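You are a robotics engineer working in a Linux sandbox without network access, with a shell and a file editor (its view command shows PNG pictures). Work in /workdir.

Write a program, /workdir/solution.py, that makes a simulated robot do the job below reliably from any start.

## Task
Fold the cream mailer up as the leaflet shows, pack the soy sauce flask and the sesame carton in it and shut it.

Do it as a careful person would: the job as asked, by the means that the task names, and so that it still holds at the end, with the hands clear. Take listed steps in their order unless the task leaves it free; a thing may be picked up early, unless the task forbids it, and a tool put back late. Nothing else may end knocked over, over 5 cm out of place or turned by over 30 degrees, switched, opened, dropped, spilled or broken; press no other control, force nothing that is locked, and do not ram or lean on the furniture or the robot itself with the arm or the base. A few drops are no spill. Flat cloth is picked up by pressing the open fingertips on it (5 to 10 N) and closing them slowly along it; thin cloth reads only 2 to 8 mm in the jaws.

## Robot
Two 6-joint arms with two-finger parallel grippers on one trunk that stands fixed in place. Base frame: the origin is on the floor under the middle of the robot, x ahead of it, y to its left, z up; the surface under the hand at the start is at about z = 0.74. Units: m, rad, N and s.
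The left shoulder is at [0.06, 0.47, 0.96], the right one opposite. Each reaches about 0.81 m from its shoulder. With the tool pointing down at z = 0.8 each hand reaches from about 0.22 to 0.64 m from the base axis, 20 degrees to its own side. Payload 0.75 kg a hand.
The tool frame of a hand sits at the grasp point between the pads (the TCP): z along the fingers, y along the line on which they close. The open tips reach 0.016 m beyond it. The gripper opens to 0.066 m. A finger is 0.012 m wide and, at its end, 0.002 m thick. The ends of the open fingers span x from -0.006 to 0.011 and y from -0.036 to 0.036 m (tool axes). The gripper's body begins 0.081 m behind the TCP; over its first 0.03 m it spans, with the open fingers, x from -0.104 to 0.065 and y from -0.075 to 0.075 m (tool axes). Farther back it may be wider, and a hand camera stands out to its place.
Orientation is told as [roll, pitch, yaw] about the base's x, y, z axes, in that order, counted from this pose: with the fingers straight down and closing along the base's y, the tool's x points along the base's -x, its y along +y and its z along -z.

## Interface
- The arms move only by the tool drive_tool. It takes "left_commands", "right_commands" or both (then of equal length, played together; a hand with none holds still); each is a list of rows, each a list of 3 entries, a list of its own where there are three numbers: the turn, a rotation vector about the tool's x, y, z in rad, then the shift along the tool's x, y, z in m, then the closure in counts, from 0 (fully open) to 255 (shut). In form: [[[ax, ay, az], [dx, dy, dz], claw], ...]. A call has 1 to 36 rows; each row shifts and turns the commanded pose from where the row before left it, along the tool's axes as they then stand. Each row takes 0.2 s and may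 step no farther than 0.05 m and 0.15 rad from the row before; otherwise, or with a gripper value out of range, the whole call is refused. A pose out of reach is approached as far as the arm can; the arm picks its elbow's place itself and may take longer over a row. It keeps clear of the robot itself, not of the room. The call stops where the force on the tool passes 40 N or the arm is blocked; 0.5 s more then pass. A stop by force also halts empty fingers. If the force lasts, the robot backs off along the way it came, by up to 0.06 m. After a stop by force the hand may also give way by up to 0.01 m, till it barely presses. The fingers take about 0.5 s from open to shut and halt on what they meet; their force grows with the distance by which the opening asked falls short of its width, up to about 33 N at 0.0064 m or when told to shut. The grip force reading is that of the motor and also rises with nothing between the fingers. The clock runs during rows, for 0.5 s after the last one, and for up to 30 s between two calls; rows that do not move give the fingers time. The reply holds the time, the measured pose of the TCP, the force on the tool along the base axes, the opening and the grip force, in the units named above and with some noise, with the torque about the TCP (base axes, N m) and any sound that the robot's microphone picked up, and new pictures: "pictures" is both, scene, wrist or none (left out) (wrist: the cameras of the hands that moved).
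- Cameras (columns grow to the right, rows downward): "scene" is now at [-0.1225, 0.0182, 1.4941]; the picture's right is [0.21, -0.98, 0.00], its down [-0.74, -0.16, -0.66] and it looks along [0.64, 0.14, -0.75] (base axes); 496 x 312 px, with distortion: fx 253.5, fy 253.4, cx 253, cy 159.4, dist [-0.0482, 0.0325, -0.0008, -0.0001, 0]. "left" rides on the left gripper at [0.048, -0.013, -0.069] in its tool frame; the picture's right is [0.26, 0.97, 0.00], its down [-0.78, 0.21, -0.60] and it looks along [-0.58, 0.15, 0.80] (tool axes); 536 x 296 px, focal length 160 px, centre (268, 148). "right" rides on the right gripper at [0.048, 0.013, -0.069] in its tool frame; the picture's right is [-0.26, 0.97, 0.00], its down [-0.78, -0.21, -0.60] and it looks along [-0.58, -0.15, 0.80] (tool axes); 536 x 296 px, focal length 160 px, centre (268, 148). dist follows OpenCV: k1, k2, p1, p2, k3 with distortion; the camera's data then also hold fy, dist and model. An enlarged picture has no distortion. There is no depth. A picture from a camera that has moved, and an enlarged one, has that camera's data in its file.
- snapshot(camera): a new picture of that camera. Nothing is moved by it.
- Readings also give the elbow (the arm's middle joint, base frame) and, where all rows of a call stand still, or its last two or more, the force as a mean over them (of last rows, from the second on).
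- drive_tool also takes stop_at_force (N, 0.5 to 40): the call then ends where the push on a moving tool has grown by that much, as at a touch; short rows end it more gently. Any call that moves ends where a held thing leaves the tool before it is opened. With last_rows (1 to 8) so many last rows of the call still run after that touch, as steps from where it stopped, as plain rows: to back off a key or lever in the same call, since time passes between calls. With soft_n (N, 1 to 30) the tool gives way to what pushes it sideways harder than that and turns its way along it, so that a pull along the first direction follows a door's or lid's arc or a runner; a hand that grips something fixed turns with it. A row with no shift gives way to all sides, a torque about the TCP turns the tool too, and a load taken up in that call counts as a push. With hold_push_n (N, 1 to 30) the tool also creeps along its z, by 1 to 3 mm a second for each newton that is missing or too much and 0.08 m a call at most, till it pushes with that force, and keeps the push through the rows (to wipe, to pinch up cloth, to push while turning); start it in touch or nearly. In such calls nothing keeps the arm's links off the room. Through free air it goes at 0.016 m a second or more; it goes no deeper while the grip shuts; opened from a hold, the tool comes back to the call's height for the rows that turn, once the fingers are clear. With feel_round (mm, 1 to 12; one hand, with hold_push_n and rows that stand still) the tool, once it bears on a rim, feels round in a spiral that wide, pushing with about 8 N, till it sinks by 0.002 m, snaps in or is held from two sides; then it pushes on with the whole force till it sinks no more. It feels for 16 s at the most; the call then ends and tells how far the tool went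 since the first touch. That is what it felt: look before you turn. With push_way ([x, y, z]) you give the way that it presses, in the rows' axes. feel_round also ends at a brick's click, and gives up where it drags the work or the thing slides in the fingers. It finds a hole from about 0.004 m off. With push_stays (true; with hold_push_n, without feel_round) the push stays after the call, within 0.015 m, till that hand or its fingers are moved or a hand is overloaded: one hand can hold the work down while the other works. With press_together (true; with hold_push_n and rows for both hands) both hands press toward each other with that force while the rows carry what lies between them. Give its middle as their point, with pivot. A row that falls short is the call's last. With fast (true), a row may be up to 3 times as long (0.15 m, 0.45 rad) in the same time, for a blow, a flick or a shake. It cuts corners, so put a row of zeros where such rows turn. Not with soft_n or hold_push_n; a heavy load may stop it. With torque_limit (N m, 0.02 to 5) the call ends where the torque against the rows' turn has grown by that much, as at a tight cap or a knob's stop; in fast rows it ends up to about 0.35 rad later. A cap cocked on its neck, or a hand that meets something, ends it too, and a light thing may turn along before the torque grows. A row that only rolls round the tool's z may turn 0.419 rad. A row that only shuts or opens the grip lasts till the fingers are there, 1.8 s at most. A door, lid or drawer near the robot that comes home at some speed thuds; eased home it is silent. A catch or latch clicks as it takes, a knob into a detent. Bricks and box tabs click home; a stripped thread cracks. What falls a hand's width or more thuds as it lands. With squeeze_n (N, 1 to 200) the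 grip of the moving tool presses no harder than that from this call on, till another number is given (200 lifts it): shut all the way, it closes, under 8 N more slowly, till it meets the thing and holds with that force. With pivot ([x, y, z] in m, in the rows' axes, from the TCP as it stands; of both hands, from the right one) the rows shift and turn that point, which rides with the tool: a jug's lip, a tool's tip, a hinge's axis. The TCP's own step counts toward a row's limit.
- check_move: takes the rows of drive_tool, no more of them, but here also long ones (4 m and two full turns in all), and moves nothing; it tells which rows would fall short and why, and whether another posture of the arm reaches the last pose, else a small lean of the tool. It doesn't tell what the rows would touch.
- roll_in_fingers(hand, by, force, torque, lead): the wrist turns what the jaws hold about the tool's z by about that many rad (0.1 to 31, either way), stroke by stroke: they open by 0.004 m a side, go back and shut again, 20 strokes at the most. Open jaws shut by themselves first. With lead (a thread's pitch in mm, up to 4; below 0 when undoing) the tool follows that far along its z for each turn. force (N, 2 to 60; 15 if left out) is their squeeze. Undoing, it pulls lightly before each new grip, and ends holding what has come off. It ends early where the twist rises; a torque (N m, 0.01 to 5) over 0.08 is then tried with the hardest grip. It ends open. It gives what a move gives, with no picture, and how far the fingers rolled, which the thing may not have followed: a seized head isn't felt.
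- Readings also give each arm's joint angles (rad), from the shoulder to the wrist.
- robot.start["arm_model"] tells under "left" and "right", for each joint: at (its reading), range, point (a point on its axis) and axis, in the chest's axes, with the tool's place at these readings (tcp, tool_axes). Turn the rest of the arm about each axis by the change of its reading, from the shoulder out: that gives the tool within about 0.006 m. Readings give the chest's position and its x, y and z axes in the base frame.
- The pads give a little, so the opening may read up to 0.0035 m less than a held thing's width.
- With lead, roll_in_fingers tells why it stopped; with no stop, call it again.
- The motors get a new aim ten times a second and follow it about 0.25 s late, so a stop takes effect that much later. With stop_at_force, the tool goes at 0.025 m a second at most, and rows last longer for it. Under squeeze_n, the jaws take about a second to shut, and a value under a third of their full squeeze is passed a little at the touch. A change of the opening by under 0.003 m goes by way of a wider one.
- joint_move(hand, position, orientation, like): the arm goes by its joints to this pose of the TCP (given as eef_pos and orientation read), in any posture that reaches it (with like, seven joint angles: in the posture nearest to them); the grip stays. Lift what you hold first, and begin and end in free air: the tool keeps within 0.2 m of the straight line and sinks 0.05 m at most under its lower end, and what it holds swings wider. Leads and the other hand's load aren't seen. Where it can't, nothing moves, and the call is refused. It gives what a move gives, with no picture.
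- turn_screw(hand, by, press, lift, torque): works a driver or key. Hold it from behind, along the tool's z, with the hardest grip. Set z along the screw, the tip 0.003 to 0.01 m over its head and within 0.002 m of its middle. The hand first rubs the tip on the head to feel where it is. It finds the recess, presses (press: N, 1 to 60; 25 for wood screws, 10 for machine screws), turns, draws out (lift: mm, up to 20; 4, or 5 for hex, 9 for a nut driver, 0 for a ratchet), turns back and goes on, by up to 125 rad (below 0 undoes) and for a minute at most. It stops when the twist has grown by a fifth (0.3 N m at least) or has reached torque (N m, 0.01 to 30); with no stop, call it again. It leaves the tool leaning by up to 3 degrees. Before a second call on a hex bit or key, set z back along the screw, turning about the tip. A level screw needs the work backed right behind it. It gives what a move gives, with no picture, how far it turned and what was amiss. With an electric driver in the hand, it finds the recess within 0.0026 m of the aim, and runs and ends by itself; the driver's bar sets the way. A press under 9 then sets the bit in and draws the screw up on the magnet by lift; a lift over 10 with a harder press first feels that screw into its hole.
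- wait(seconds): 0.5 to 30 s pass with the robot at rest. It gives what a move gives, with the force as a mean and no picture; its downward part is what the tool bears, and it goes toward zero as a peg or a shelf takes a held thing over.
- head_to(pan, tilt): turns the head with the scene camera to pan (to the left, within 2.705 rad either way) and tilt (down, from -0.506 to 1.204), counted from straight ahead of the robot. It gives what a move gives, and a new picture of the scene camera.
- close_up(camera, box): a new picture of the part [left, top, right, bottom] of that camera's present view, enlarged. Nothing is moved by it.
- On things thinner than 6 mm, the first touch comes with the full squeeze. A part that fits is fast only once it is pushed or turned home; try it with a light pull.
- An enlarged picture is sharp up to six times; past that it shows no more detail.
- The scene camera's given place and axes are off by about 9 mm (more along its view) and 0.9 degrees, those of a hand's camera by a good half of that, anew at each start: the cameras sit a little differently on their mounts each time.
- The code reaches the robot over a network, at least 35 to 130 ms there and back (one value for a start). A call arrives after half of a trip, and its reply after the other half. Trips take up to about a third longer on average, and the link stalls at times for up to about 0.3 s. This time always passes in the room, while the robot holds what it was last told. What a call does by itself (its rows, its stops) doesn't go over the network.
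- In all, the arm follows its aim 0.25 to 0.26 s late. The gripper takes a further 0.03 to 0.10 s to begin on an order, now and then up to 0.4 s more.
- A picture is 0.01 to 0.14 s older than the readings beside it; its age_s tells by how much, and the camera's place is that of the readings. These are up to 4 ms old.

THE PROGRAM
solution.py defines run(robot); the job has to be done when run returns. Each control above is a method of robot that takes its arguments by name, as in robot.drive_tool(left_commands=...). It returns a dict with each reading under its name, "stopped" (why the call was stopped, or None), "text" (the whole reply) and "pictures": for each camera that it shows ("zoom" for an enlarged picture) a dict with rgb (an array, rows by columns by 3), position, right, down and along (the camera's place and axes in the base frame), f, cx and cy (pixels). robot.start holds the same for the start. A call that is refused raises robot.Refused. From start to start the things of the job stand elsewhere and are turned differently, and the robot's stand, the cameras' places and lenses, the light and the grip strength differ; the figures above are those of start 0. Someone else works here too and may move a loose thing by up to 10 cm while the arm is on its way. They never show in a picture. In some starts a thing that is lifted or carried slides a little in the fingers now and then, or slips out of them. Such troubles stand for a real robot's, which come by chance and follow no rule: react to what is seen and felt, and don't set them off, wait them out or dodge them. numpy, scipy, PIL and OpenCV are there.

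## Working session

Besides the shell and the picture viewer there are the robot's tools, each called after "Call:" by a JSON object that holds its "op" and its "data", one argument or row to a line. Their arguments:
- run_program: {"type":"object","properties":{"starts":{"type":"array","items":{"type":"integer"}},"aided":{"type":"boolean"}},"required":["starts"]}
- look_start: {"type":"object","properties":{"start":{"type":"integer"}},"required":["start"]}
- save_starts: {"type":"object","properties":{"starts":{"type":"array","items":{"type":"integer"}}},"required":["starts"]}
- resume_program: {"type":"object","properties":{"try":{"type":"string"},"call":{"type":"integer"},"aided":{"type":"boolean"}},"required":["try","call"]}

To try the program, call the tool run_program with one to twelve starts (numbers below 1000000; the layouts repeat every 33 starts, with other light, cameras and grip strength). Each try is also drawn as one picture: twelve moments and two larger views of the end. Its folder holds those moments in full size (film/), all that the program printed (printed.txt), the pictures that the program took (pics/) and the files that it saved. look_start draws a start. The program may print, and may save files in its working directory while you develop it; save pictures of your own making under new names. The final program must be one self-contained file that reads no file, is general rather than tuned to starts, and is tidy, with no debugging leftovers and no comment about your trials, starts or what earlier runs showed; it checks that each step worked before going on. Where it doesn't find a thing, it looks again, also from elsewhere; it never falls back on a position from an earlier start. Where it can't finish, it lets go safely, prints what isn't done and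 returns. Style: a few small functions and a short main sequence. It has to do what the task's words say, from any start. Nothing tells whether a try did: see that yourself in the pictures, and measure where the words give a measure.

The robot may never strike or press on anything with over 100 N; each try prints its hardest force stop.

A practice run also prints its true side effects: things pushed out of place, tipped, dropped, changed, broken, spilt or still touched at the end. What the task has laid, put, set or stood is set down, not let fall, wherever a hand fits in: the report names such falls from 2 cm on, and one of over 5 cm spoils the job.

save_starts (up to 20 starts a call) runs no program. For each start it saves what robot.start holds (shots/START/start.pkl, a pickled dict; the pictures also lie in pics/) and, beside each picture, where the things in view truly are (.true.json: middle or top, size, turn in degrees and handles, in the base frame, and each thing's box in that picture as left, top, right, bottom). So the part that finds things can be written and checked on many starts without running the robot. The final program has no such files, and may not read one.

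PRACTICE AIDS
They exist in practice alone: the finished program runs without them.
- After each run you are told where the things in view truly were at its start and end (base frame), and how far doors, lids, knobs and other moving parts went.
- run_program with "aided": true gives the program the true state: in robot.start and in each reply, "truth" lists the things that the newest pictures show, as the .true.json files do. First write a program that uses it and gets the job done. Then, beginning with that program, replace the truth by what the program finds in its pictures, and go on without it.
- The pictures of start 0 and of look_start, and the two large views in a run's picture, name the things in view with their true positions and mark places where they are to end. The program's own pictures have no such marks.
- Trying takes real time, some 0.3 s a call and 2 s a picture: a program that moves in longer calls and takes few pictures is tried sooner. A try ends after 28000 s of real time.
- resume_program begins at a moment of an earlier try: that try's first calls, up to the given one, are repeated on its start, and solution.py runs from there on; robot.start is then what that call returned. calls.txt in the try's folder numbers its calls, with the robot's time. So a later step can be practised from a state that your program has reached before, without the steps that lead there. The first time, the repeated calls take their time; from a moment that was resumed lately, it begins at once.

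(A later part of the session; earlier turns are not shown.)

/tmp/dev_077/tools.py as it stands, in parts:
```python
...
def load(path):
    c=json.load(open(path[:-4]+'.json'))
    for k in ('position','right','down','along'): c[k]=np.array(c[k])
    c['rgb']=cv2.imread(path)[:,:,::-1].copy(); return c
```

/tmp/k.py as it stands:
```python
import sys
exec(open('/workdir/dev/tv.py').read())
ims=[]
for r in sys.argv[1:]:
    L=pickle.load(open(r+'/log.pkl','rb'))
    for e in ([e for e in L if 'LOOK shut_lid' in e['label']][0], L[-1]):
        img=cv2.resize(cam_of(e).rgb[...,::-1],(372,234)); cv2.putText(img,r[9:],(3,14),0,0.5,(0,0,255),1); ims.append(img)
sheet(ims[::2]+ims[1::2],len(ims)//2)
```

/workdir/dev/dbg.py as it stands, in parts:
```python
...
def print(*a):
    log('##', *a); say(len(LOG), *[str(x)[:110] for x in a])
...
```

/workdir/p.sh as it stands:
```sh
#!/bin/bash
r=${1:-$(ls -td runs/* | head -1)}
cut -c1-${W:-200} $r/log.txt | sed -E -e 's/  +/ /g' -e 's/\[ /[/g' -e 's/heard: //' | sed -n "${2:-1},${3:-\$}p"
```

Call:
{"op": "run_program", "data": {
  "starts": [529,531,532,534,536,537,538,539,542,546],
  "aided": true
}}

```text
start 529: the program ran to its end; ended at 656 s after 371 calls; force stops 1, the hardest at 40 N; side effects: none; picture: runs/080_start529/film.png
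truly, at the start (base frame, m): cream mailer middle [0.362, 0.128, 0.741], turned -90.0 degrees; soy sauce flask middle [0.405, -0.341, 0.759], turned 124.0 degrees; cream mailer inside top [0.366, 0.128, 0.743], turned -90.0 degrees; sesame carton middle [0.357, -0.268, 0.758], turned 117.0 degrees; cream mailer front wall middle [0.269, 0.129, 0.741], turned to 0.0 degrees (shut 90.0, open 0.0); cream mailer right outer wall middle [0.36, -0.004, 0.741], turned to -0.0 degrees (shut 90.0, open 0.0); cream mailer back wall middle [0.454, 0.127, 0.741], turned to -0.0 degrees (shut 90.0, open 0.0); cream mailer right front ear middle [0.269, 0.008, 0.741], turned to -0.0 degrees (shut 90.0, open 0.0); cream mailer right wall top middle [0.36, -0.041, 0.741], turned to 0.0 degrees (shut 90.0, open 0.0); cream mailer right back ear middle [0.452, 0.006, 0.741], turned to 0.0 degrees (shut 90.0, open 0.0); cream mailer left outer wall middle [0.363, 0.26, 0.741], turned to -0.0 degrees (shut 90.0, open 0.0); cream mailer left front ear middle [0.271, 0.25, 0.741], turned to -0.0 degrees (shut 90.0, open 0.0); cream mailer right inner wall middle [0.36, -0.077, 0.741], turned to 0.0 degrees (shut 90.0, open 0.0); cream mailer left back ear middle [0.454, 0.249, 0.741], turned to 0.0 degrees (shut 90.0, open 0.0); cream mailer left wall top middle [0.363, 0.297, 0.741], turned to 0.0 degrees (shut 90.0, open 0.0); cream mailer lid middle [0.545, 0.127, 0.741], turned to -0.0 degrees (shut 90.0, open 0.0)
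truly, at the end (base frame, m): cream mailer middle [0.354, 0.114, 0.741], turned -76.0 degrees; soy sauce flask middle [0.357, 0.116, 0.754], turned 12.0 degrees; cream mailer inside top [0.358, 0.115, 0.743], turned -76.0 degrees; sesame carton middle [0.359, 0.118, 0.775], turned 14.0 degrees; cream mailer left wall top middle [0.331, 0.207, 0.809], turned to 82.5 degrees (shut 90.0, open 0.0); yellow board middle [0.384, -0.304, 0.744], turned 121.0 degrees; cream mailer left outer wall middle [0.33, 0.21, 0.775], turned to 89.6 degrees (shut 90.0, open 0.0); cream mailer left inner wall middle [0.332, 0.203, 0.776], turned to 96.8 degrees (shut 90.0, open 0.0); cream mailer left front ear middle [0.297, 0.198, 0.776], turned to 89.5 degrees (shut 90.0, open 0.0); cream mailer left lid wing middle [0.335, 0.194, 0.782], turned to 101.2 degrees (shut 90.0, open 0.0); cream mailer lid middle [0.354, 0.115, 0.806], turned to 91.2 degrees (shut 90.0, open 0.0); cream mailer back wall middle [0.41, 0.128, 0.775], turned to 91.1 degrees (shut 90.0, open 0.0); cream mailer tuck flap middle [0.299, 0.101, 0.774], turned to 88.4 degrees (shut 90.0, open 0.0); cream mailer front wall middle [0.294, 0.1, 0.775], turned to 85.2 degrees (shut 90.0, open 0.0)
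truly, parts that move: cream mailer front wall turns from 90 (shut) to 0 (open) degrees: 0 at the start, -0.1 to 145 on the way, 85.2 at the end; cream mailer right outer wall turns from 90 (shut) to 0 (open) degrees: -0 at the start, -0 to 90.5 on the way, 89.6 at the end; cream mailer back wall turns from 90 (shut) to 0 (open) degrees: -0 at the start, -0 to 144.7 on the way, 91.1 at the end; cream mailer right front ear turns from 90 (shut) to 0 (open) degrees: -0 at the start, -19.8 to 147.2 on the way, 89.5 at the end; cream mailer right wall top turns from 90 (shut) to 0 (open) degrees: 0 at the start, -0.6 to 94.5 on the way, 93.2 at the end; cream mailer right back ear turns from 90 (shut) to 0 (open) degrees: 0 at the start, -19.6 to 145.8 on the way, 89.5 at the end; cream mailer left outer wall turns from 90 (shut) to 0 (open) degrees: -0 at the start, -0 to 90.3 on the way, 89.6 at the end; cream mailer left front ear turns from 90 (shut) to 0 (open) degrees: -0 at the start, -18.9 to 160.1 on the way, 89.5 at the end
14 raise_wall: a move was stopped: stopped in row 6 (left hand): the force on the tool passed its limit at 40 N (
66 pack: the soy sauce flask slipped

start 531: the program ran to its end; ended at 626 s after 330 calls; force stops 1, the hardest at 40 N; side effects: none; picture: runs/080_start531/film.png
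truly, at the start (base frame, m): cream mailer middle [0.301, 0.162, 0.741], turned -101.0 degrees; soy sauce flask middle [0.358, -0.365, 0.759], turned 99.0 degrees; cream mailer inside top [0.305, 0.161, 0.743], turned -101.0 degrees; sesame carton middle [0.346, -0.279, 0.758], turned 92.0 degrees; yellow board middle [0.355, -0.323, 0.744], turned 96.0 degrees; cream mailer right outer wall middle [0.277, 0.032, 0.741], turned to -0.0 degrees (shut 90.0, open 0.0); cream mailer right front ear middle [0.189, 0.059, 0.741], turned to -0.0 degrees (shut 90.0, open 0.0); cream mailer right wall top middle [0.27, -0.004, 0.741], turned to 0.0 degrees (shut 90.0, open 0.0); cream mailer right back ear middle [0.368, 0.025, 0.741], turned to 0.0 degrees (shut 90.0, open 0.0); cream mailer front wall middle [0.211, 0.179, 0.741], turned to 0.0 degrees (shut 90.0, open 0.0); cream mailer back wall middle [0.392, 0.144, 0.741], turned to -0.0 degrees (shut 90.0, open 0.0); cream mailer right inner wall middle [0.263, -0.04, 0.741], turned to 0.0 degrees (shut 90.0, open 0.0); cream mailer right lid wing middle [0.461, 0.017, 0.741], turned to 0.0 degrees (shut 90.0, open 0.0); cream mailer lid middle [0.481, 0.127, 0.741], turned to -0.0 degrees (shut 90.0, open 0.0); cream mailer left outer wall middle [0.326, 0.291, 0.741], turned to -0.0 degrees (shut 90.0, open 0.0); cream mailer left front ear middle [0.234, 0.298, 0.741], turned to -0.0 degrees (shut 90.0, open 0.0)
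truly, at the end (base frame, m): cream mailer middle [0.373, 0.118, 0.741], turned -75.0 degrees; soy sauce flask middle [0.377, 0.122, 0.754], turned 13.0 degrees; cream mailer inside top [0.376, 0.119, 0.743], turned -75.0 degrees; sesame carton middle [0.381, 0.121, 0.775], turned 15.0 degrees; yellow board middle [0.355, -0.323, 0.744], turned 96.0 degrees; cream mailer left wall top middle [0.347, 0.21, 0.809], turned to 81.1 degrees (shut 90.0, open 0.0); cream mailer left outer wall middle [0.346, 0.213, 0.775], turned to 89.7 degrees (shut 90.0, open 0.0); cream mailer left inner wall middle [0.348, 0.206, 0.777], turned to 98.2 degrees (shut 90.0, open 0.0); cream mailer left lid wing middle [0.352, 0.197, 0.782], turned to 101.3 degrees (shut 90.0, open 0.0); cream mailer left front ear middle [0.313, 0.2, 0.776], turned to 89.5 degrees (shut 90.0, open 0.0); cream mailer lid middle [0.373, 0.118, 0.806], turned to 91.2 degrees (shut 90.0, open 0.0); cream mailer back wall middle [0.429, 0.133, 0.775], turned to 91.1 degrees (shut 90.0, open 0.0); teal t-shirt middle [0.637, -0.335, 0.781]; cream mailer tuck flap middle [0.318, 0.103, 0.774], turned to 88.3 degrees (shut 90.0, open 0.0); cream mailer front wall middle [0.313, 0.101, 0.775], turned to 84.5 degrees (shut 90.0, open 0.0); washing tub middle [0.645, -0.34, 0.775], turned 0.0 degrees
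truly, parts that move: cream mailer right outer wall turns from 90 (shut) to 0 (open) degrees: -0 at the start, -0.2 to 90.4 on the way, 89.6 at the end; cream mailer right front ear turns from 90 (shut) to 0 (open) degrees: -0 at the start, -24.6 to 147.2 on the way, 89.5 at the end; cream mailer right wall top turns from 90 (shut) to 0 (open) degrees: 0 at the start, -0.5 to 91.4 on the way, 91.4 at the end; cream mailer right back ear turns from 90 (shut) to 0 (open) degrees: 0 at the start, -26.2 to 146.6 on the way, 89.5 at the end; cream mailer front wall turns from 90 (shut) to 0 (open) degrees: 0 at the start, -0.3 to 146.8 on the way, 84.5 at the end; cream mailer back wall turns from 90 (shut) to 0 (open) degrees: -0 at the start, -0 to 147.1 on the way, 91.1 at the end; cream mailer right inner wall turns from 90 (shut) to 0 (open) degrees: 0 at the start, 0 to 109.4 on the way, 88 at the end; cream mailer right lid wing turns from 90 (shut) to 0 (open) degrees: 0 at the start, -0.4 to 172 on the way, 103.2 at the end
11 raise_wall: a move was stopped: stopped in row 9 (left hand): the force on the tool passed its limit at 40 N (

start 532: the program ran to its end; ended at 577 s after 321 calls; force stops 0; side effects: none; picture: runs/080_start532/film.png
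truly, at the start (base frame, m): cream mailer middle [0.374, 0.215, 0.741], turned -72.0 degrees; soy sauce flask middle [0.468, -0.222, 0.759], turned -159.0 degrees; cream mailer inside top [0.378, 0.217, 0.743], turned -72.0 degrees; sesame carton middle [0.387, -0.251, 0.758], turned -166.0 degrees; cream mailer front wall middle [0.287, 0.186, 0.741], turned to 0.0 degrees (shut 90.0, open 0.0); yellow board middle [0.427, -0.233, 0.744], turned -162.0 degrees; cream mailer right front ear middle [0.326, 0.071, 0.741], turned to -0.0 degrees (shut 90.0, open 0.0); cream mailer right inner wall middle [0.439, 0.021, 0.741], turned to 0.0 degrees (shut 90.0, open 0.0); cream mailer right outer wall middle [0.416, 0.09, 0.741], turned to -0.0 degrees (shut 90.0, open 0.0); cream mailer right wall top middle [0.428, 0.055, 0.741], turned to 0.0 degrees (shut 90.0, open 0.0); cream mailer left front ear middle [0.249, 0.301, 0.741], turned to -0.0 degrees (shut 90.0, open 0.0); cream mailer left outer wall middle [0.332, 0.34, 0.741], turned to -0.0 degrees (shut 90.0, open 0.0); cream mailer back wall middle [0.462, 0.245, 0.741], turned to -0.0 degrees (shut 90.0, open 0.0); cream mailer right back ear middle [0.499, 0.129, 0.741], turned to 0.0 degrees (shut 90.0, open 0.0); cream mailer left wall top middle [0.321, 0.375, 0.741], turned to 0.0 degrees (shut 90.0, open 0.0); cream mailer left back ear middle [0.422, 0.359, 0.741], turned to 0.0 degrees (shut 90.0, open 0.0)
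truly, at the end (base frame, m): cream mailer middle [0.356, 0.077, 0.741], turned -72.0 degrees; soy sauce flask middle [0.359, 0.075, 0.754], turned -164.0 degrees; cream mailer left wall top middle [0.327, 0.168, 0.809], turned to 82.2 degrees (shut 90.0, open 0.0); cream mailer left outer wall middle [0.326, 0.171, 0.775], turned to 89.6 degrees (shut 90.0, open 0.0); cream mailer left back ear middle [0.358, 0.177, 0.773], turned to 89.5 degrees (shut 90.0, open 0.0); cream mailer left inner wall middle [0.328, 0.164, 0.776], turned to 97.1 degrees (shut 90.0, open 0.0); cream mailer left lid wing middle [0.331, 0.159, 0.781], turned to 93.8 degrees (shut 90.0, open 0.0); cream mailer lid middle [0.356, 0.077, 0.806], turned to 91.2 degrees (shut 90.0, open 0.0); yellow board middle [0.427, -0.233, 0.744], turned -162.0 degrees; cream mailer back wall middle [0.412, 0.095, 0.775], turned to 91.1 degrees (shut 90.0, open 0.0); cream mailer tuck flap middle [0.302, 0.06, 0.774], turned to 88.3 degrees (shut 90.0, open 0.0); cream mailer front wall middle [0.297, 0.058, 0.775], turned to 85.0 degrees (shut 90.0, open 0.0)
truly, parts that move: cream mailer front wall turns from 90 (shut) to 0 (open) degrees: 0 at the start, 0 to 146.6 on the way, 85 at the end; cream mailer right front ear turns from 90 (shut) to 0 (open) degrees: -0 at the start, -24 to 141.9 on the way, 89.5 at the end; cream mailer right inner wall turns from 90 (shut) to 0 (open) degrees: 0 at the start, 0 to 109.7 on the way, 87 at the end; cream mailer right outer wall turns from 90 (shut) to 0 (open) degrees: -0 at the start, -0.3 to 90.4 on the way, 89.6 at the end; cream mailer right wall top turns from 90 (shut) to 0 (open) degrees: 0 at the start, -0.5 to 94.1 on the way, 92.4 at the end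; cream mailer left front ear turns from 90 (shut) to 0 (open) degrees: -0 at the start, -22.4 to 160 on the way, 89.5 at the end; cream mailer left outer wall turns from 90 (shut) to 0 (open) degrees: -0 at the start, -0 to 90.3 on the way, 89.6 at the end; cream mailer back wall turns from 90 (shut) to 0 (open) degrees: -0 at the start, -0 to 146.5 on the way, 91.1 at the end

start 534: the program ran to its end; ended at 601 s after 328 calls; force stops 0; side effects: none; picture: runs/080_start534/film.png
truly, at the start (base frame, m): cream mailer middle [0.353, 0.266, 0.741], turned -65.0 degrees; soy sauce flask middle [0.357, -0.133, 0.759], turned -113.0 degrees; cream mailer inside top [0.357, 0.268, 0.743], turned -65.0 degrees; sesame carton middle [0.323, -0.212, 0.758], turned -120.0 degrees; yellow board middle [0.338, -0.17, 0.744], turned -116.0 degrees; cream mailer left outer wall middle [0.297, 0.385, 0.741], turned to -0.0 degrees (shut 90.0, open 0.0); cream mailer back wall middle [0.437, 0.305, 0.741], turned to -0.0 degrees (shut 90.0, open 0.0); cream mailer front wall middle [0.27, 0.227, 0.741], turned to 0.0 degrees (shut 90.0, open 0.0); cream mailer left back ear middle [0.384, 0.414, 0.741], turned to 0.0 degrees (shut 90.0, open 0.0); cream mailer left front ear middle [0.219, 0.337, 0.741], turned to -0.0 degrees (shut 90.0, open 0.0); cream mailer left wall top middle [0.282, 0.419, 0.741], turned to 0.0 degrees (shut 90.0, open 0.0); cream mailer right front ear middle [0.322, 0.117, 0.741], turned to -0.0 degrees (shut 90.0, open 0.0); cream mailer left inner wall middle [0.266, 0.452, 0.741], turned to 0.0 degrees (shut 90.0, open 0.0); cream mailer right outer wall middle [0.409, 0.146, 0.741], turned to -0.0 degrees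 (shut 90.0, open 0.0); cream mailer right inner wall middle [0.44, 0.08, 0.741], turned to 0.0 degrees (shut 90.0, open 0.0); cream mailer lid middle [0.52, 0.344, 0.741], turned to -0.0 degrees (shut 90.0, open 0.0)
truly, at the end (base frame, m): cream mailer middle [0.356, 0.101, 0.741], turned -74.0 degrees; soy sauce flask middle [0.358, 0.102, 0.754], turned -165.0 degrees; cream mailer left wall top middle [0.33, 0.193, 0.809], turned to 83.3 degrees (shut 90.0, open 0.0); cream mailer left outer wall middle [0.329, 0.196, 0.775], turned to 89.6 degrees (shut 90.0, open 0.0); cream mailer left inner wall middle [0.331, 0.189, 0.776], turned to 96.0 degrees (shut 90.0, open 0.0); cream mailer left lid wing middle [0.335, 0.181, 0.782], turned to 101.2 degrees (shut 90.0, open 0.0); cream mailer left front ear middle [0.296, 0.183, 0.776], turned to 89.5 degrees (shut 90.0, open 0.0); cream mailer lid middle [0.356, 0.101, 0.806], turned to 91.2 degrees (shut 90.0, open 0.0); yellow board middle [0.338, -0.17, 0.744], turned -116.0 degrees; cream mailer back wall middle [0.412, 0.117, 0.775], turned to 91.1 degrees (shut 90.0, open 0.0); cream mailer tuck flap middle [0.302, 0.086, 0.774], turned to 88.3 degrees (shut 90.0, open 0.0); cream mailer front wall middle [0.296, 0.084, 0.775], turned to 84.6 degrees (shut 90.0, open 0.0)
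truly, parts that move: cream mailer left outer wall turns from 90 (shut) to 0 (open) degrees: -0 at the start, -0 to 90.3 on the way, 89.6 at the end; cream mailer back wall turns from 90 (shut) to 0 (open) degrees: -0 at the start, -0.2 to 145.4 on the way, 91.1 at the end; cream mailer front wall turns from 90 (shut) to 0 (open) degrees: 0 at the start, 0 to 145.2 on the way, 84.6 at the end; cream mailer left back ear turns from 90 (shut) to 0 (open) degrees: 0 at the start, -21.5 to 152.2 on the way, 89.5 at the end; cream mailer left front ear turns from 90 (shut) to 0 (open) degrees: -0 at the start, -19.9 to 156.6 on the way, 89.5 at the end; cream mailer left wall top turns from 90 (shut) to 0 (open) degrees: 0 at the start, -0.1 to 96.1 on the way, 83.3 at the end; cream mailer right front ear turns from 90 (shut) to 0 (open) degrees: -0 at the start, -20.3 to 148.8 on the way, 89.5 at the end; cream mailer left inner wall turns from 90 (shut) to 0 (open) degrees: 0 at the start, 0 to 109.5 on the way, 96 at the end

start 536: the program ran to its end; ended at 570 s after 309 calls; force stops 0; side effects: none; picture: runs/080_start536/film.png
truly, at the start (base frame, m): cream mailer middle [0.331, 0.117, 0.741], turned -85.0 degrees; soy sauce flask middle [0.384, -0.302, 0.759], turned -20.0 degrees; cream mailer inside top [0.335, 0.118, 0.743], turned -85.0 degrees; sesame carton middle [0.464, -0.334, 0.758], turned -27.0 degrees; cream mailer back wall middle [0.423, 0.125, 0.741], turned to -0.0 degrees (shut 90.0, open 0.0); cream mailer front wall middle [0.239, 0.11, 0.741], turned to 0.0 degrees (shut 90.0, open 0.0); cream mailer right outer wall middle [0.341, -0.014, 0.741], turned to -0.0 degrees (shut 90.0, open 0.0); cream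 mailer right back ear middle [0.431, 0.004, 0.741], turned to 0.0 degrees (shut 90.0, open 0.0); cream mailer right inner wall middle [0.347, -0.087, 0.741], turned to 0.0 degrees (shut 90.0, open 0.0); cream mailer right front ear middle [0.25, -0.011, 0.741], turned to -0.0 degrees (shut 90.0, open 0.0); cream mailer right wall top middle [0.344, -0.051, 0.741], turned to 0.0 degrees (shut 90.0, open 0.0); cream mailer left outer wall middle [0.32, 0.249, 0.741], turned to -0.0 degrees (shut 90.0, open 0.0); cream mailer left back ear middle [0.412, 0.245, 0.741], turned to 0.0 degrees (shut 90.0, open 0.0); cream mailer lid middle [0.514, 0.132, 0.741], turned to -0.0 degrees (shut 90.0, open 0.0); cream mailer left front ear middle [0.23, 0.231, 0.741], turned to -0.0 degrees (shut 90.0, open 0.0); cream mailer right lid wing middle [0.523, 0.02, 0.741], turned to 0.0 degrees (shut 90.0, open 0.0)
truly, at the end (base frame, m): cream mailer middle [0.358, 0.119, 0.741], turned -76.0 degrees; soy sauce flask middle [0.359, 0.123, 0.754], turned -166.0 degrees; sesame carton middle [0.363, 0.126, 0.775], turned -167.0 degrees; yellow board middle [0.422, -0.321, 0.744], turned -23.0 degrees; cream mailer left wall top middle [0.335, 0.211, 0.809], turned to 85.2 degrees (shut 90.0, open 0.0); cream mailer left outer wall middle [0.335, 0.215, 0.775], turned to 89.6 degrees (shut 90.0, open 0.0); cream mailer left inner wall middle [0.336, 0.208, 0.776], turned to 94.2 degrees (shut 90.0, open 0.0); cream mailer left front ear middle [0.301, 0.203, 0.776], turned to 89.5 degrees (shut 90.0, open 0.0); cream mailer left lid wing middle [0.339, 0.199, 0.782], turned to 101.2 degrees (shut 90.0, open 0.0); cream mailer lid middle [0.359, 0.119, 0.806], turned to 91.2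 degrees (shut 90.0, open 0.0); cream mailer back wall middle [0.415, 0.133, 0.775], turned to 91.1 degrees (shut 90.0, open 0.0); cream mailer tuck flap middle [0.304, 0.105, 0.774], turned to 88.3 degrees (shut 90.0, open 0.0); cream mailer front wall middle [0.298, 0.104, 0.775], turned to 84.9 degrees (shut 90.0, open 0.0)
truly, parts that move: cream mailer back wall turns from 90 (shut) to 0 (open) degrees: -0 at the start, -0 to 147 on the way, 91.1 at the end; cream mailer front wall turns from 90 (shut) to 0 (open) degrees: 0 at the start, 0 to 146.2 on the way, 84.9 at the end; cream mailer right outer wall turns from 90 (shut) to 0 (open) degrees: -0 at the start, -0.2 to 90.4 on the way, 89.6 at the end; cream mailer right back ear turns from 90 (shut) to 0 (open) degrees: 0 at the start, -26.1 to 146 on the way, 89.5 at the end; cream mailer right inner wall turns from 90 (shut) to 0 (open) degrees: 0 at the start, -0.6 to 98.9 on the way, 86.3 at the end; cream mailer right front ear turns from 90 (shut) to 0 (open) degrees: -0 at the start, -23 to 141.5 on the way, 89.5 at the end; cream mailer right wall top turns from 90 (shut) to 0 (open) degrees: 0 at the start, -0.7 to 99.4 on the way, 93.1 at the end; cream mailer left outer wall turns from 90 (shut) to 0 (open) degrees: -0 at the start, -0 to 90.5 on the way, 89.6 at the end

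start 537: the program ran to its end; ended at 625 s after 336 calls; force stops 1, the hardest at 40 N; side effects: none; picture: runs/080_start537/film.png
truly, at the start (base frame, m): cream mailer middle [0.471, 0.287, 0.741], turned -64.0 degrees; soy sauce flask middle [0.619, -0.222, 0.759], turned -172.0 degrees; cream mailer inside top [0.474, 0.289, 0.743], turned -64.0 degrees; sesame carton middle [0.533, -0.233, 0.758], turned -179.0 degrees; cream mailer front wall middle [0.388, 0.248, 0.741], turned to 0.0 degrees (shut 90.0, open 0.0); cream mailer right front ear middle [0.441, 0.139, 0.741], turned to -0.0 degrees (shut 90.0, open 0.0); cream mailer right outer wall middle [0.528, 0.169, 0.741], turned to -0.0 degrees (shut 90.0, open 0.0); cream mailer left front ear middle [0.336, 0.357, 0.741], turned to -0.0 degrees (shut 90.0, open 0.0); cream mailer right wall top middle [0.544, 0.135, 0.741], turned to 0.0 degrees (shut 90.0, open 0.0); cream mailer right inner wall middle [0.56, 0.103, 0.741], turned to 0.0 degrees (shut 90.0, open 0.0); cream mailer left outer wall middle [0.414, 0.406, 0.741], turned to -0.0 degrees (shut 90.0, open 0.0); cream mailer back wall middle [0.554, 0.328, 0.741], turned to -0.0 degrees (shut 90.0, open 0.0); cream mailer right back ear middle [0.606, 0.218, 0.741], turned to 0.0 degrees (shut 90.0, open 0.0); cream mailer left wall top middle [0.398, 0.44, 0.741], turned to 0.0 degrees (shut 90.0, open 0.0); cream mailer left back ear middle [0.5, 0.436, 0.741], turned to 0.0 degrees (shut 90.0, open 0.0); cream mailer left inner wall middle [0.382, 0.472, 0.741], turned to 0.0 degrees (shut 90.0, open 0.0)
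truly, at the end (base frame, m): cream mailer middle [0.404, 0.068, 0.741], turned -79.0 degrees; cream mailer inside top [0.407, 0.069, 0.743], turned -79.0 degrees; sesame carton middle [0.408, 0.067, 0.775], turned -169.0 degrees; cream mailer left wall top middle [0.385, 0.161, 0.809], turned to 84.6 degrees (shut 90.0, open 0.0); cream mailer left outer wall middle [0.385, 0.164, 0.775], turned to 89.6 degrees (shut 90.0, open 0.0); cream mailer left front ear middle [0.35, 0.154, 0.776], turned to 89.5 degrees (shut 90.0, open 0.0); cream mailer left inner wall middle [0.386, 0.157, 0.776], turned to 94.8 degrees (shut 90.0, open 0.0); cream mailer left lid wing middle [0.389, 0.149, 0.782], turned to 101.3 degrees (shut 90.0, open 0.0)
truly, parts that move: cream mailer front wall turns from 90 (shut) to 0 (open) degrees: 0 at the start, 0 to 146.6 on the way, 84.8 at the end; cream mailer right front ear turns from 90 (shut) to 0 (open) degrees: -0 at the start, -24 to 148.6 on the way, 89.5 at the end; cream mailer right outer wall turns from 90 (shut) to 0 (open) degrees: -0 at the start, -0 to 90.4 on the way, 89.6 at the end; cream mailer left front ear turns from 90 (shut) to 0 (open) degrees: -0 at the start, -23.1 to 158.1 on the way, 89.5 at the end; cream mailer right wall top turns from 90 (shut) to 0 (open) degrees: 0 at the start, -0.5 to 98.9 on the way, 91.6 at the end; cream mailer right inner wall turns from 90 (shut) to 0 (open) degrees: 0 at the start, -0.3 to 109.5 on the way, 87.8 at the end; cream mailer left outer wall turns from 90 (shut) to 0 (open) degrees: -0 at the start, -0 to 90.3 on the way, 89.6 at the end; cream mailer back wall turns from 90 (shut) to 0 (open) degrees: -0 at the start, -0 to 147.1 on the way, 91.1 at the end
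10 raise_wall: a move was stopped: stopped in row 6 (left hand): the force on the tool passed its limit at 40 N (

start 538: the program ran to its end; ended at 628 s after 328 calls; force stops 0; side effects: none; picture: runs/080_start538/film.png
truly, at the start (base frame, m): cream mailer middle [0.368, 0.177, 0.741], turned -80.0 degrees; soy sauce flask middle [0.444, -0.21, 0.759], turned -160.0 degrees; cream mailer inside top [0.372, 0.178, 0.743], turned -80.0 degrees; sesame carton middle [0.362, -0.239, 0.758], turned -167.0 degrees; cream mailer right inner wall middle [0.403, -0.025, 0.741], turned to 0.0 degrees (shut 90.0, open 0.0); cream mailer front wall middle [0.277, 0.161, 0.741], turned to 0.0 degrees (shut 90.0, open 0.0); cream mailer right wall top middle [0.397, 0.011, 0.741], turned to 0.0 degrees (shut 90.0, open 0.0); cream mailer right front ear middle [0.299, 0.042, 0.741], turned to -0.0 degrees (shut 90.0, open 0.0); yellow board middle [0.402, -0.221, 0.744], turned -163.0 degrees; cream mailer right outer wall middle [0.391, 0.047, 0.741], turned to -0.0 degrees (shut 90.0, open 0.0); cream mailer left front ear middle [0.257, 0.28, 0.741], turned to -0.0 degrees (shut 90.0, open 0.0); cream mailer left outer wall middle [0.345, 0.307, 0.741], turned to -0.0 degrees (shut 90.0, open 0.0); cream mailer back wall middle [0.459, 0.193, 0.741], turned to -0.0 degrees (shut 90.0, open 0.0); cream mailer left wall top middle [0.338, 0.343, 0.741], turned to 0.0 degrees (shut 90.0, open 0.0); cream mailer right back ear middle [0.479, 0.073, 0.741], turned to 0.0 degrees (shut 90.0, open 0.0); cream mailer left back ear middle [0.436, 0.312, 0.741], turned to 0.0 degrees (shut 90.0, open 0.0)
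truly, at the end (base frame, m): cream mailer middle [0.336, 0.123, 0.741], turned -77.0 degrees; soy sauce flask middle [0.342, 0.122, 0.754], turned -167.0 degrees; cream mailer inside top [0.34, 0.123, 0.743], turned -77.0 degrees; sesame carton middle [0.345, 0.123, 0.775], turned 14.0 degrees; cream mailer left wall top middle [0.314, 0.215, 0.809], turned to 81.1 degrees (shut 90.0, open 0.0); cream mailer left outer wall middle [0.313, 0.218, 0.775], turned to 89.7 degrees (shut 90.0, open 0.0); cream mailer left inner wall middle [0.315, 0.211, 0.777], turned to 98.2 degrees (shut 90.0, open 0.0); cream mailer left lid wing middle [0.317, 0.206, 0.781], turned to 94.0 degrees (shut 90.0, open 0.0); cream mailer left front ear middle [0.279, 0.207, 0.776], turned to 89.5 degrees (shut 90.0, open 0.0); yellow board middle [0.402, -0.221, 0.744], turned -163.0 degrees; cream mailer lid middle [0.336, 0.123, 0.806], turned to 91.2 degrees (shut 90.0, open 0.0); cream mailer back wall middle [0.393, 0.136, 0.775], turned to 91.1 degrees (shut 90.0, open 0.0); cream mailer tuck flap middle [0.281, 0.11, 0.774], turned to 88.3 degrees (shut 90.0, open 0.0); cream mailer front wall middle [0.275, 0.108, 0.775], turned to 84.6 degrees (shut 90.0, open 0.0)
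truly, parts that move: cream mailer right inner wall turns from 90 (shut) to 0 (open) degrees: 0 at the start, 0 to 109.5 on the way, 89.1 at the end; cream mailer front wall turns from 90 (shut) to 0 (open) degrees: 0 at the start, -0.3 to 143.7 on the way, 84.6 at the end; cream mailer right wall top turns from 90 (shut) to 0 (open) degrees: 0 at the start, -0.5 to 91.4 on the way, 90.3 at the end; cream mailer right front ear turns from 90 (shut) to 0 (open) degrees: -0 at the start, -16.4 to 146 on the way, 89.5 at the end; cream mailer right outer wall turns from 90 (shut) to 0 (open) degrees: -0 at the start, -0 to 90.4 on the way, 89.6 at the end; cream mailer left front ear turns from 90 (shut) to 0 (open) degrees: -0 at the start, -16.5 to 158 on the way, 89.5 at the end; cream mailer left outer wall turns from 90 (shut) to 0 (open) degrees: -0 at the start, -0 to 90.3 on the way, 89.7 at the end; cream mailer back wall turns from 90 (shut) to 0 (open) degrees: -0 at the start, -0 to 144 on the way, 91.1 at the end

start 539: the program ran to its end; ended at 617 s after 338 calls; force stops 0; side effects: none; picture: runs/080_start539/film.png
truly, at the start (base frame, m): cream mailer middle [0.345, 0.142, 0.741], turned -69.0 degrees; soy sauce flask middle [0.33, -0.306, 0.759], turned 91.0 degrees; cream mailer inside top [0.349, 0.144, 0.743], turned -69.0 degrees; sesame carton middle [0.329, -0.219, 0.758], turned 84.0 degrees; yellow board middle [0.332, -0.264, 0.744], turned 88.0 degrees; cream mailer right inner wall middle [0.418, -0.049, 0.741], turned to 0.0 degrees (shut 90.0, open 0.0); cream mailer right wall top middle [0.405, -0.015, 0.741], turned to 0.0 degrees (shut 90.0, open 0.0); cream mailer right front ear middle [0.303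, -0.003, 0.741], turned to -0.0 degrees (shut 90.0, open 0.0); cream mailer right outer wall middle [0.392, 0.019, 0.741], turned to -0.0 degrees (shut 90.0, open 0.0); cream mailer front wall middle [0.259, 0.11, 0.741], turned to 0.0 degrees (shut 90.0, open 0.0); cream mailer right back ear middle [0.474, 0.061, 0.741], turned to 0.0 degrees (shut 90.0, open 0.0); cream mailer left front ear middle [0.217, 0.224, 0.741], turned to -0.0 degrees (shut 90.0, open 0.0); cream mailer back wall middle [0.432, 0.175, 0.741], turned to -0.0 degrees (shut 90.0, open 0.0); cream mailer left outer wall middle [0.299, 0.266, 0.741], turned to -0.0 degrees (shut 90.0, open 0.0); cream mailer left wall top middle [0.285, 0.3, 0.741], turned to 0.0 degrees (shut 90.0, open 0.0); teal t-shirt middle [0.687, -0.285, 0.781]
truly, at the end (base frame, m): cream mailer middle [0.348, 0.12, 0.741], turned -77.0 degrees; soy sauce flask middle [0.351, 0.116, 0.754], turned 13.0 degrees; cream mailer inside top [0.352, 0.121, 0.743], turned -77.0 degrees; sesame carton middle [0.353, 0.116, 0.775], turned 14.0 degrees; cream mailer left wall top middle [0.326, 0.213, 0.809], turned to 84.0 degrees (shut 90.0, open 0.0); yellow board middle [0.332, -0.264, 0.744], turned 88.0 degrees; cream mailer left outer wall middle [0.325, 0.216, 0.775], turned to 89.6 degrees (shut 90.0, open 0.0); cream mailer left inner wall middle [0.327, 0.209, 0.776], turned to 95.4 degrees (shut 90.0, open 0.0); cream mailer left front ear middle [0.292, 0.204, 0.776], turned to 89.5 degrees (shut 90.0, open 0.0); cream mailer left lid wing middle [0.33, 0.2, 0.782], turned to 101.2 degrees (shut 90.0, open 0.0); cream mailer lid middle [0.348, 0.12, 0.806], turned to 91.2 degrees (shut 90.0, open 0.0); cream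 mailer back wall middle [0.405, 0.133, 0.775], turned to 91.1 degrees (shut 90.0, open 0.0); cream mailer tuck flap middle [0.293, 0.107, 0.774], turned to 88.4 degrees (shut 90.0, open 0.0); cream mailer front wall middle [0.288, 0.106, 0.775], turned to 85.1 degrees (shut 90.0, open 0.0)
truly, parts that move: cream mailer right inner wall turns from 90 (shut) to 0 (open) degrees: 0 at the start, 0 to 109.3 on the way, 86 at the end; cream mailer right wall top turns from 90 (shut) to 0 (open) degrees: 0 at the start, -0.5 to 98.3 on the way, 93.4 at the end; cream mailer right front ear turns from 90 (shut) to 0 (open) degrees: -0 at the start, -21.5 to 145.1 on the way, 89.5 at the end; cream mailer right outer wall turns from 90 (shut) to 0 (open) degrees: -0 at the start, -0.7 to 90.4 on the way, 89.6 at the end; cream mailer front wall turns from 90 (shut) to 0 (open) degrees: 0 at the start, -0.2 to 145.7 on the way, 85.1 at the end; cream mailer right back ear turns from 90 (shut) to 0 (open) degrees: 0 at the start, -22.8 to 147.4 on the way, 89.5 at the end; cream mailer left front ear turns from 90 (shut) to 0 (open) degrees: -0 at the start, -20.2 to 157.8 on the way, 89.5 at the end; cream mailer back wall turns from 90 (shut) to 0 (open) degrees: -0 at the start, -0 to 145.9 on the way, 91.1 at the end
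55 pack: the soy sauce flask slipped

start 542: the program ran to its end; ended at 613 s after 319 calls; force stops 0; side effects: none; picture: runs/080_start542/film.png
truly, at the start (base frame, m): cream mailer middle [0.274, 0.127, 0.741], turned -110.0 degrees; soy sauce flask middle [0.353, -0.256, 0.759], turned -13.0 degrees; cream mailer inside top [0.278, 0.125, 0.743], turned -110.0 degrees; sesame carton middle [0.437, -0.277, 0.758], turned -20.0 degrees; yellow board middle [0.393, -0.27, 0.744], turned -16.0 degrees; cream mailer back wall middle [0.361, 0.095, 0.741], turned to -0.0 degrees (shut 90.0, open 0.0); cream mailer right outer wall middle [0.228, 0.003, 0.741], turned to -0.0 degrees (shut 90.0, open 0.0); cream mailer right back ear middle [0.318, -0.018, 0.741], turned to 0.0 degrees (shut 90.0, open 0.0); cream mailer right lid wing middle [0.408, -0.042, 0.741], turned to 0.0 degrees (shut 90.0, open 0.0); cream mailer right wall top middle [0.216, -0.032, 0.741], turned to 0.0 degrees (shut 90.0, open 0.0); cream mailer front wall middle [0.187, 0.159, 0.741], turned to 0.0 degrees (shut 90.0, open 0.0); cream mailer right front ear middle [0.147, 0.044, 0.741], turned to -0.0 degrees (shut 90.0, open 0.0); cream mailer lid middle [0.446, 0.064, 0.741], turned to -0.0 degrees (shut 90.0, open 0.0); cream mailer right inner wall middle [0.203, -0.066, 0.741], turned to 0.0 degrees (shut 90.0, open 0.0); cream mailer left back ear middle [0.401, 0.209, 0.741], turned to 0.0 degrees (shut 90.0, open 0.0); cream mailer left outer wall middle [0.319, 0.251, 0.741], turned to -0.0 degrees (shut 90.0, open 0.0)
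truly, at the end (base frame, m): cream mailer middle [0.348, 0.118, 0.741], turned -73.0 degrees; soy sauce flask middle [0.349, 0.118, 0.754], turned -163.0 degrees; cream mailer inside top [0.352, 0.119, 0.743], turned -73.0 degrees; sesame carton middle [0.352, 0.117, 0.775], turned -163.0 degrees; cream mailer left wall top middle [0.319, 0.209, 0.809], turned to 82.9 degrees (shut 90.0, open 0.0); cream mailer left outer wall middle [0.318, 0.212, 0.775], turned to 89.6 degrees (shut 90.0, open 0.0); cream mailer left back ear middle [0.35, 0.218, 0.773], turned to 89.5 degrees (shut 90.0, open 0.0); yellow board middle [0.393, -0.27, 0.744], turned -16.0 degrees; cream mailer left inner wall middle [0.321, 0.205, 0.776], turned to 96.4 degrees (shut 90.0, open 0.0); cream mailer left lid wing middle [0.324, 0.197, 0.782], turned to 101.4 degrees (shut 90.0, open 0.0); cream mailer left front ear middle [0.285, 0.198, 0.776], turned to 89.5 degrees (shut 90.0, open 0.0); cream mailer lid middle [0.348, 0.118, 0.806], turned to 91.2 degrees (shut 90.0, open 0.0); cream mailer back wall middle [0.404, 0.135, 0.775], turned to 91.1 degrees (shut 90.0, open 0.0); teal t-shirt middle [0.637, -0.385, 0.781]; cream mailer tuck flap middle [0.294, 0.101, 0.774], turned to 88.3 degrees (shut 90.0, open 0.0); cream mailer front wall middle [0.288, 0.099, 0.775], turned to 84.2 degrees (shut 90.0, open 0.0)
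truly, parts that move: cream mailer back wall turns from 90 (shut) to 0 (open) degrees: -0 at the start, -0 to 147 on the way, 91.1 at the end; cream mailer right outer wall turns from 90 (shut) to 0 (open) degrees: -0 at the start, -0 to 90.4 on the way, 89.6 at the end; cream mailer right back ear turns from 90 (shut) to 0 (open) degrees: 0 at the start, -26 to 139.1 on the way, 89.5 at the end; cream mailer right lid wing turns from 90 (shut) to 0 (open) degrees: 0 at the start, 0 to 172 on the way, 103.2 at the end; cream mailer right wall top turns from 90 (shut) to 0 (open) degrees: 0 at the start, -0.5 to 90.4 on the way, 89.4 at the end; cream mailer front wall turns from 90 (shut) to 0 (open) degrees: 0 at the start, -0.3 to 147.1 on the way, 84.2 at the end; cream mailer right front ear turns from 90 (shut) to 0 (open) degrees: -0 at the start, -25.6 to 146.3 on the way, 89.7 at the end; cream mailer lid turns from 90 (shut) to 0 (open) degrees: -0 at the start, -2.1 to 91.2 on the way, 91.2 at the end

start 546: the program ran to its end; ended at 592 s after 321 calls; force stops 0; side effects: none; picture: runs/080_start546/film.png
truly, at the start (base frame, m): cream mailer middle [0.337, 0.267, 0.741], turned -102.0 degrees; soy sauce flask middle [0.431, -0.107, 0.759], turned 165.0 degrees; cream mailer inside top [0.34, 0.266, 0.743], turned -102.0 degrees; sesame carton middle [0.347, -0.084, 0.758], turned 158.0 degrees; cream mailer right inner wall middle [0.293, 0.066, 0.741], turned to 0.0 degrees (shut 90.0, open 0.0); cream mailer right wall top middle [0.301, 0.102, 0.741], turned to 0.0 degrees (shut 90.0, open 0.0); cream mailer left wall top middle [0.372, 0.432, 0.741], turned to 0.0 degrees (shut 90.0, open 0.0); cream mailer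 left outer wall middle [0.365, 0.396, 0.741], turned to -0.0 degrees (shut 90.0, open 0.0); cream mailer right outer wall middle [0.309, 0.138, 0.741], turned to -0.0 degrees (shut 90.0, open 0.0); cream mailer left inner wall middle [0.38, 0.467, 0.741], turned to 0.0 degrees (shut 90.0, open 0.0); yellow board middle [0.39, -0.093, 0.744], turned 162.0 degrees; cream mailer left back ear middle [0.451, 0.366, 0.741], turned to 0.0 degrees (shut 90.0, open 0.0); cream mailer right back ear middle [0.4, 0.129, 0.741], turned to 0.0 degrees (shut 90.0, open 0.0); cream mailer left front ear middle [0.273, 0.405, 0.741], turned to -0.0 degrees (shut 90.0, open 0.0); cream mailer right front ear middle [0.222, 0.168, 0.741], turned to -0.0 degrees (shut 90.0, open 0.0); cream mailer left lid wing middle [0.54, 0.337, 0.741], turned to 0.0 degrees (shut 90.0, open 0.0)
truly, at the end (base frame, m): cream mailer middle [0.314, 0.146, 0.741], turned -75.0 degrees; soy sauce flask middle [0.316, 0.149, 0.754], turned -166.0 degrees; cream mailer left wall top middle [0.29, 0.238, 0.809], turned to 82.7 degrees (shut 90.0, open 0.0); cream mailer left back ear middle [0.321, 0.246, 0.773], turned to 89.5 degrees (shut 90.0, open 0.0); cream mailer left outer wall middle [0.289, 0.241, 0.775], turned to 89.6 degrees (shut 90.0, open 0.0); cream mailer left inner wall middle [0.291, 0.234, 0.776], turned to 96.6 degrees (shut 90.0, open 0.0); cream mailer left lid wing middle [0.294, 0.226, 0.782], turned to 101.2 degrees (shut 90.0, open 0.0); cream mailer left front ear middle [0.255, 0.229, 0.776], turned to 89.5 degrees (shut 90.0, open 0.0); cream mailer lid middle [0.314, 0.146, 0.806], turned to 91.2 degrees (shut 90.0, open 0.0); cream mailer back wall middle [0.37,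 0.161, 0.775], turned to 91.1 degrees (shut 90.0, open 0.0); cream mailer tuck flap middle [0.259, 0.132, 0.774], turned to 88.3 degrees (shut 90.0, open 0.0); cream mailer front wall middle [0.254, 0.13, 0.775], turned to 85.1 degrees (shut 90.0, open 0.0); cream mailer right wall top middle [0.338, 0.054, 0.808], turned to 93.0 degrees (shut 90.0, open 0.0); cream mailer right lid wing middle [0.335, 0.067, 0.782], turned to 103.2 degrees (shut 90.0, open 0.0)
truly, parts that move: cream mailer right inner wall turns from 90 (shut) to 0 (open) degrees: 0 at the start, 0 to 109.5 on the way, 86.3 at the end; cream mailer right wall top turns from 90 (shut) to 0 (open) degrees: 0 at the start, -0.5 to 98.6 on the way, 93 at the end; cream mailer left wall top turns from 90 (shut) to 0 (open) degrees: 0 at the start, -0.3 to 98.4 on the way, 82.7 at the end; cream mailer left outer wall turns from 90 (shut) to 0 (open) degrees: -0 at the start, -0 to 90.4 on the way, 89.6 at the end; cream mailer right outer wall turns from 90 (shut) to 0 (open) degrees: -0 at the start, -0.3 to 90.4 on the way, 89.6 at the end; cream mailer left inner wall turns from 90 (shut) to 0 (open) degrees: 0 at the start, 0 to 109.3 on the way, 96.6 at the end; cream mailer left back ear turns from 90 (shut) to 0 (open) degrees: 0 at the start, -24.8 to 151.1 on the way, 89.5 at the end; cream mailer right back ear turns from 90 (shut) to 0 (open) degrees: 0 at the start, -25.9 to 143 on the way, 89.5 at the end
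```

```bash
cd /workdir && for s in 529 539; do W=130 ./p.sh runs/080_start$s | grep -B7 -A5 "flask slipped"; echo; done; grep -l "slipped" runs/*/printed.txt; python3 /tmp/k.py runs/080_start{529,531,532,534,536,537,538,539,542,546}
```

```text
60 flask find 404s d=-2,-0,-0.5 t0 | 0.54 err -1,-2,-0 z0.748 t0 
61 flask find 404s d=-2,-0,-0.5 t0 | 0.60 err -1,-2,-0 z0.748 t0 
62 flask lies_at 411s d=-2,-0,-0.4 t0 | 0.47 err -1,-1,-0 z0.748 t0 
 STOP row 4 (right ): the held thing left the tool; the commanded pose is no
63 LOOK put:1366 417s d=-2,-0,-0.5 t0 | fit 0.87 
64 put:1366 423s d=-2,-0,-0.4 t0 | R-18,3,101 w0.0 
65 LOOK put:1367 423s d=-1,-0,-0.3 t0 | R-18,3,101 w0.0 fit 0.84 
## pack: the soy sauce flask slipped
66 before let_go 423s d=-1,-0,-0.3 t0 | R-18,3,101 w0.0 
67 LOOK bring_box:1313 436s d=-2,-0,-0.5 t0 | fit 0.91 
68 LOOK packed:1377 436s d=-2,-0,-0.5 t0 | fit 0.88 
69 flask find 439s d=-2,-0,-0.3 t0 | 0.57 err -2,-1,1 z0.748 t0 
70 flask find 439s d=-2,-0,-0.3 t0 | 0.61 err -2,-1,1 z0.748 t0 

49 flask find 368s d=0,0,0.1 t0 | 0.58 err 4,-3,-1 z0.748 t0 
50 flask find 368s d=0,0,0.1 t0 | 0.60 err 4,-3,-1 z0.748 t0 
51 flask lies_at 374s d=0,0,0.2 t0 | 0.53 err 3,-0,0 z0.748 t0 
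 STOP row 4 (right ): the held thing left the tool; the commanded pose is no
52 LOOK put:1366 380s d=0,0,0.2 t0 | fit 0.90 
53 put:1366 386s d=0,0,0.2 t0 | R-17,5,102 w0.0 
54 LOOK put:1367 386s d=1,0,0.3 t0 | R-16,5,102 w0.0 fit 0.79 
## pack: the soy sauce flask slipped
55 before let_go 386s d=1,0,0.3 t0 | R-16,5,102 w0.0 
56 LOOK bring_box:1313 399s d=0,0,0.1 t0 | fit 0.89 
57 LOOK packed:1377 399s d=0,0,0.1 t0 | fit 0.90 
58 flask find 401s d=0,0,0.1 t0 | 0.60 err 4,-4,-1 z0.748 t0 
59 flask find 401s d=0,0,0.1 t0 | 0.62 err 4,-4,-1 z0.748 t0 

runs/066_start204/printed.txt
runs/066_start238/printed.txt
runs/066_start4/printed.txt
runs/073_start18/printed.txt
runs/073_start330/printed.txt
runs/073_start331/printed.txt
runs/073_start341/printed.txt
runs/074_start18/printed.txt
runs/074_start330/printed.txt
runs/074_start7/printed.txt
runs/079_start504/printed.txt
runs/080_start529/printed.txt
runs/080_start539/printed.txt
```

View /tmp/a.png

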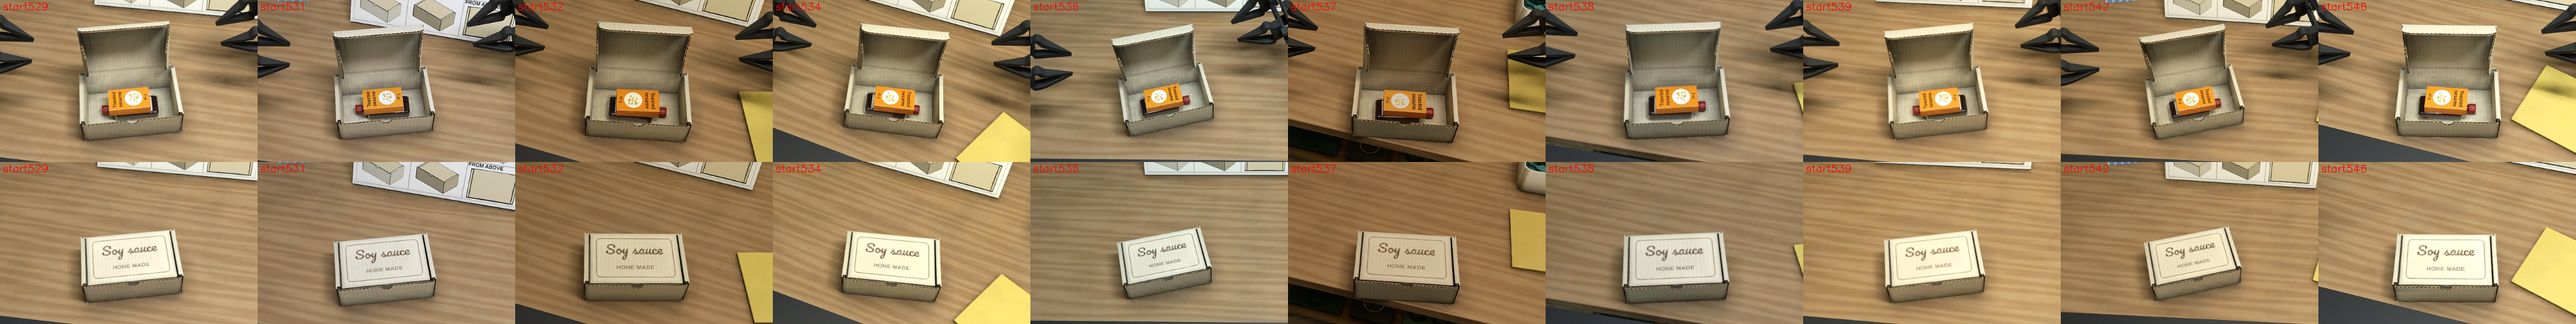

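```bash
cd /workdir && grep -A1 "lies_at" runs/0[678]*/log.txt | grep STOP | cut -c1-110; cat > /tmp/g.py <<'EOF'
import pickle,sys,numpy as np
for r in sys.argv[1:]:
    D=[d for d in pickle.load(open(r+'/data.pkl','rb')) if d[0]=='right']
    out=[]
    for i,d in enumerate(D[:-3]):
        if 0.044<d[7]<0.057 and D[i-1][7]>0.064 and d[8]>330 and d[5]==0:
            out.append('t%.0f '%d[8]+' '.join('%.1f(%.0f)'%(1000*e[7],e[3][2]) for e in D[i-1:i+4]))
    print(r[-7:],' | '.join(out[:3]))
EOF
python3 /tmp/g.py runs/080_* runs/079_start504 runs/078_start504; grep -n "" runs/080_start529/calls.txt | sed -n 248,256p | cut -c1-200
```

```text
runs/079_start504/log.txt-  STOP row 4 (right ): the held thing left the tool; the commanded pose is no
runs/080_start529/log.txt-  STOP row 4 (right ): the held thing left the tool; the commanded pose is no
runs/080_start539/log.txt-  STOP row 4 (right ): the held thing left the tool; the commanded pose is no
tart529 t414 66.1(3) 49.6(5) 0.0(-0) 0.0(-3) 0.0(1) | t448 65.7(2) 49.3(3) 49.3(-5) 49.3(-1) 49.3(1) | t475 64.6(2) 50.6(5) 50.6(-5) 50.6(0) 50.6(2)
tart531 t415 66.0(2) 49.5(4) 49.5(-6) 49.5(0) 49.5(1) | t442 66.2(2) 49.9(5) 49.9(-4) 49.9(0) 49.9(2)
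tart532 t379 65.9(3) 49.0(2) 49.0(-5) 49.0(-0) 49.0(1) | t403 64.4(2) 50.0(3) 50.0(-4) 50.0(1) 50.0(2)
tart534 t398 66.1(3) 49.8(6) 49.8(-5) 49.8(-2) 49.8(1) | t422 65.3(2) 50.4(4) 50.4(-5) 50.4(0) 50.4(1)
tart536 t365 65.9(2) 49.4(6) 49.4(-6) 49.4(-0) 49.4(1) | t391 64.4(3) 49.7(6) 49.7(-3) 49.7(-1) 49.7(0)
tart537 t420 66.0(3) 51.8(4) 51.7(-5) 51.7(-0) 51.7(2) | t446 65.5(3) 50.1(5) 50.1(-4) 50.1(-0) 50.1(2)
tart538 t414 66.2(1) 49.5(5) 49.5(-5) 49.5(-1) 49.5(1) | t442 64.2(2) 50.4(4) 50.4(-5) 50.4(0) 50.4(2)
tart539 t377 65.8(2) 49.6(7) 0.0(0) 0.0(-3) 0.0(0) | t411 66.0(2) 49.2(4) 49.2(-5) 49.2(-2) 49.2(1) | t436 64.3(3) 50.3(4) 50.3(-4) 50.3(1) 50.3(1)
tart542 t402 65.7(2) 49.4(6) 49.4(-5) 49.4(-2) 49.4(1) | t430 64.4(3) 49.9(4) 49.9(-4) 49.9(-0) 49.9(3)
tart546 t391 65.6(3) 49.4(5) 49.4(-7) 49.4(-2) 49.4(1) | t415 64.3(2) 51.4(3) 51.4(-4) 51.4(0) 51.4(2)
tart504 t406 65.8(5) 52.4(5) 0.0(-0) 0.0(-2) 0.0(1) | t442 65.8(3) 51.1(4) 51.1(-6) 51.1(-1) 50.8(1) | t467 66.0(2) 50.5(4) 50.5(-5) 50.5(1) 50.5(1)
tart504 t406 65.9(5) 52.4(4) 52.4(-5) 52.4(-2) 52.4(1) | t433 66.0(2) 50.6(3) 50.6(-5) 50.6(0) 50.6(2)
248:248 467.5 s joint_move
249:249 467.6 s snapshot
250:250 467.7 s snapshot
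251:251 467.8 s close_up
252:252 468.7 s close_up
253:253 470.5 s joint_move
254:254 471.9 s drive_tool
255:255 471.9 s snapshot
256:256 473.2 s drive_tool
```

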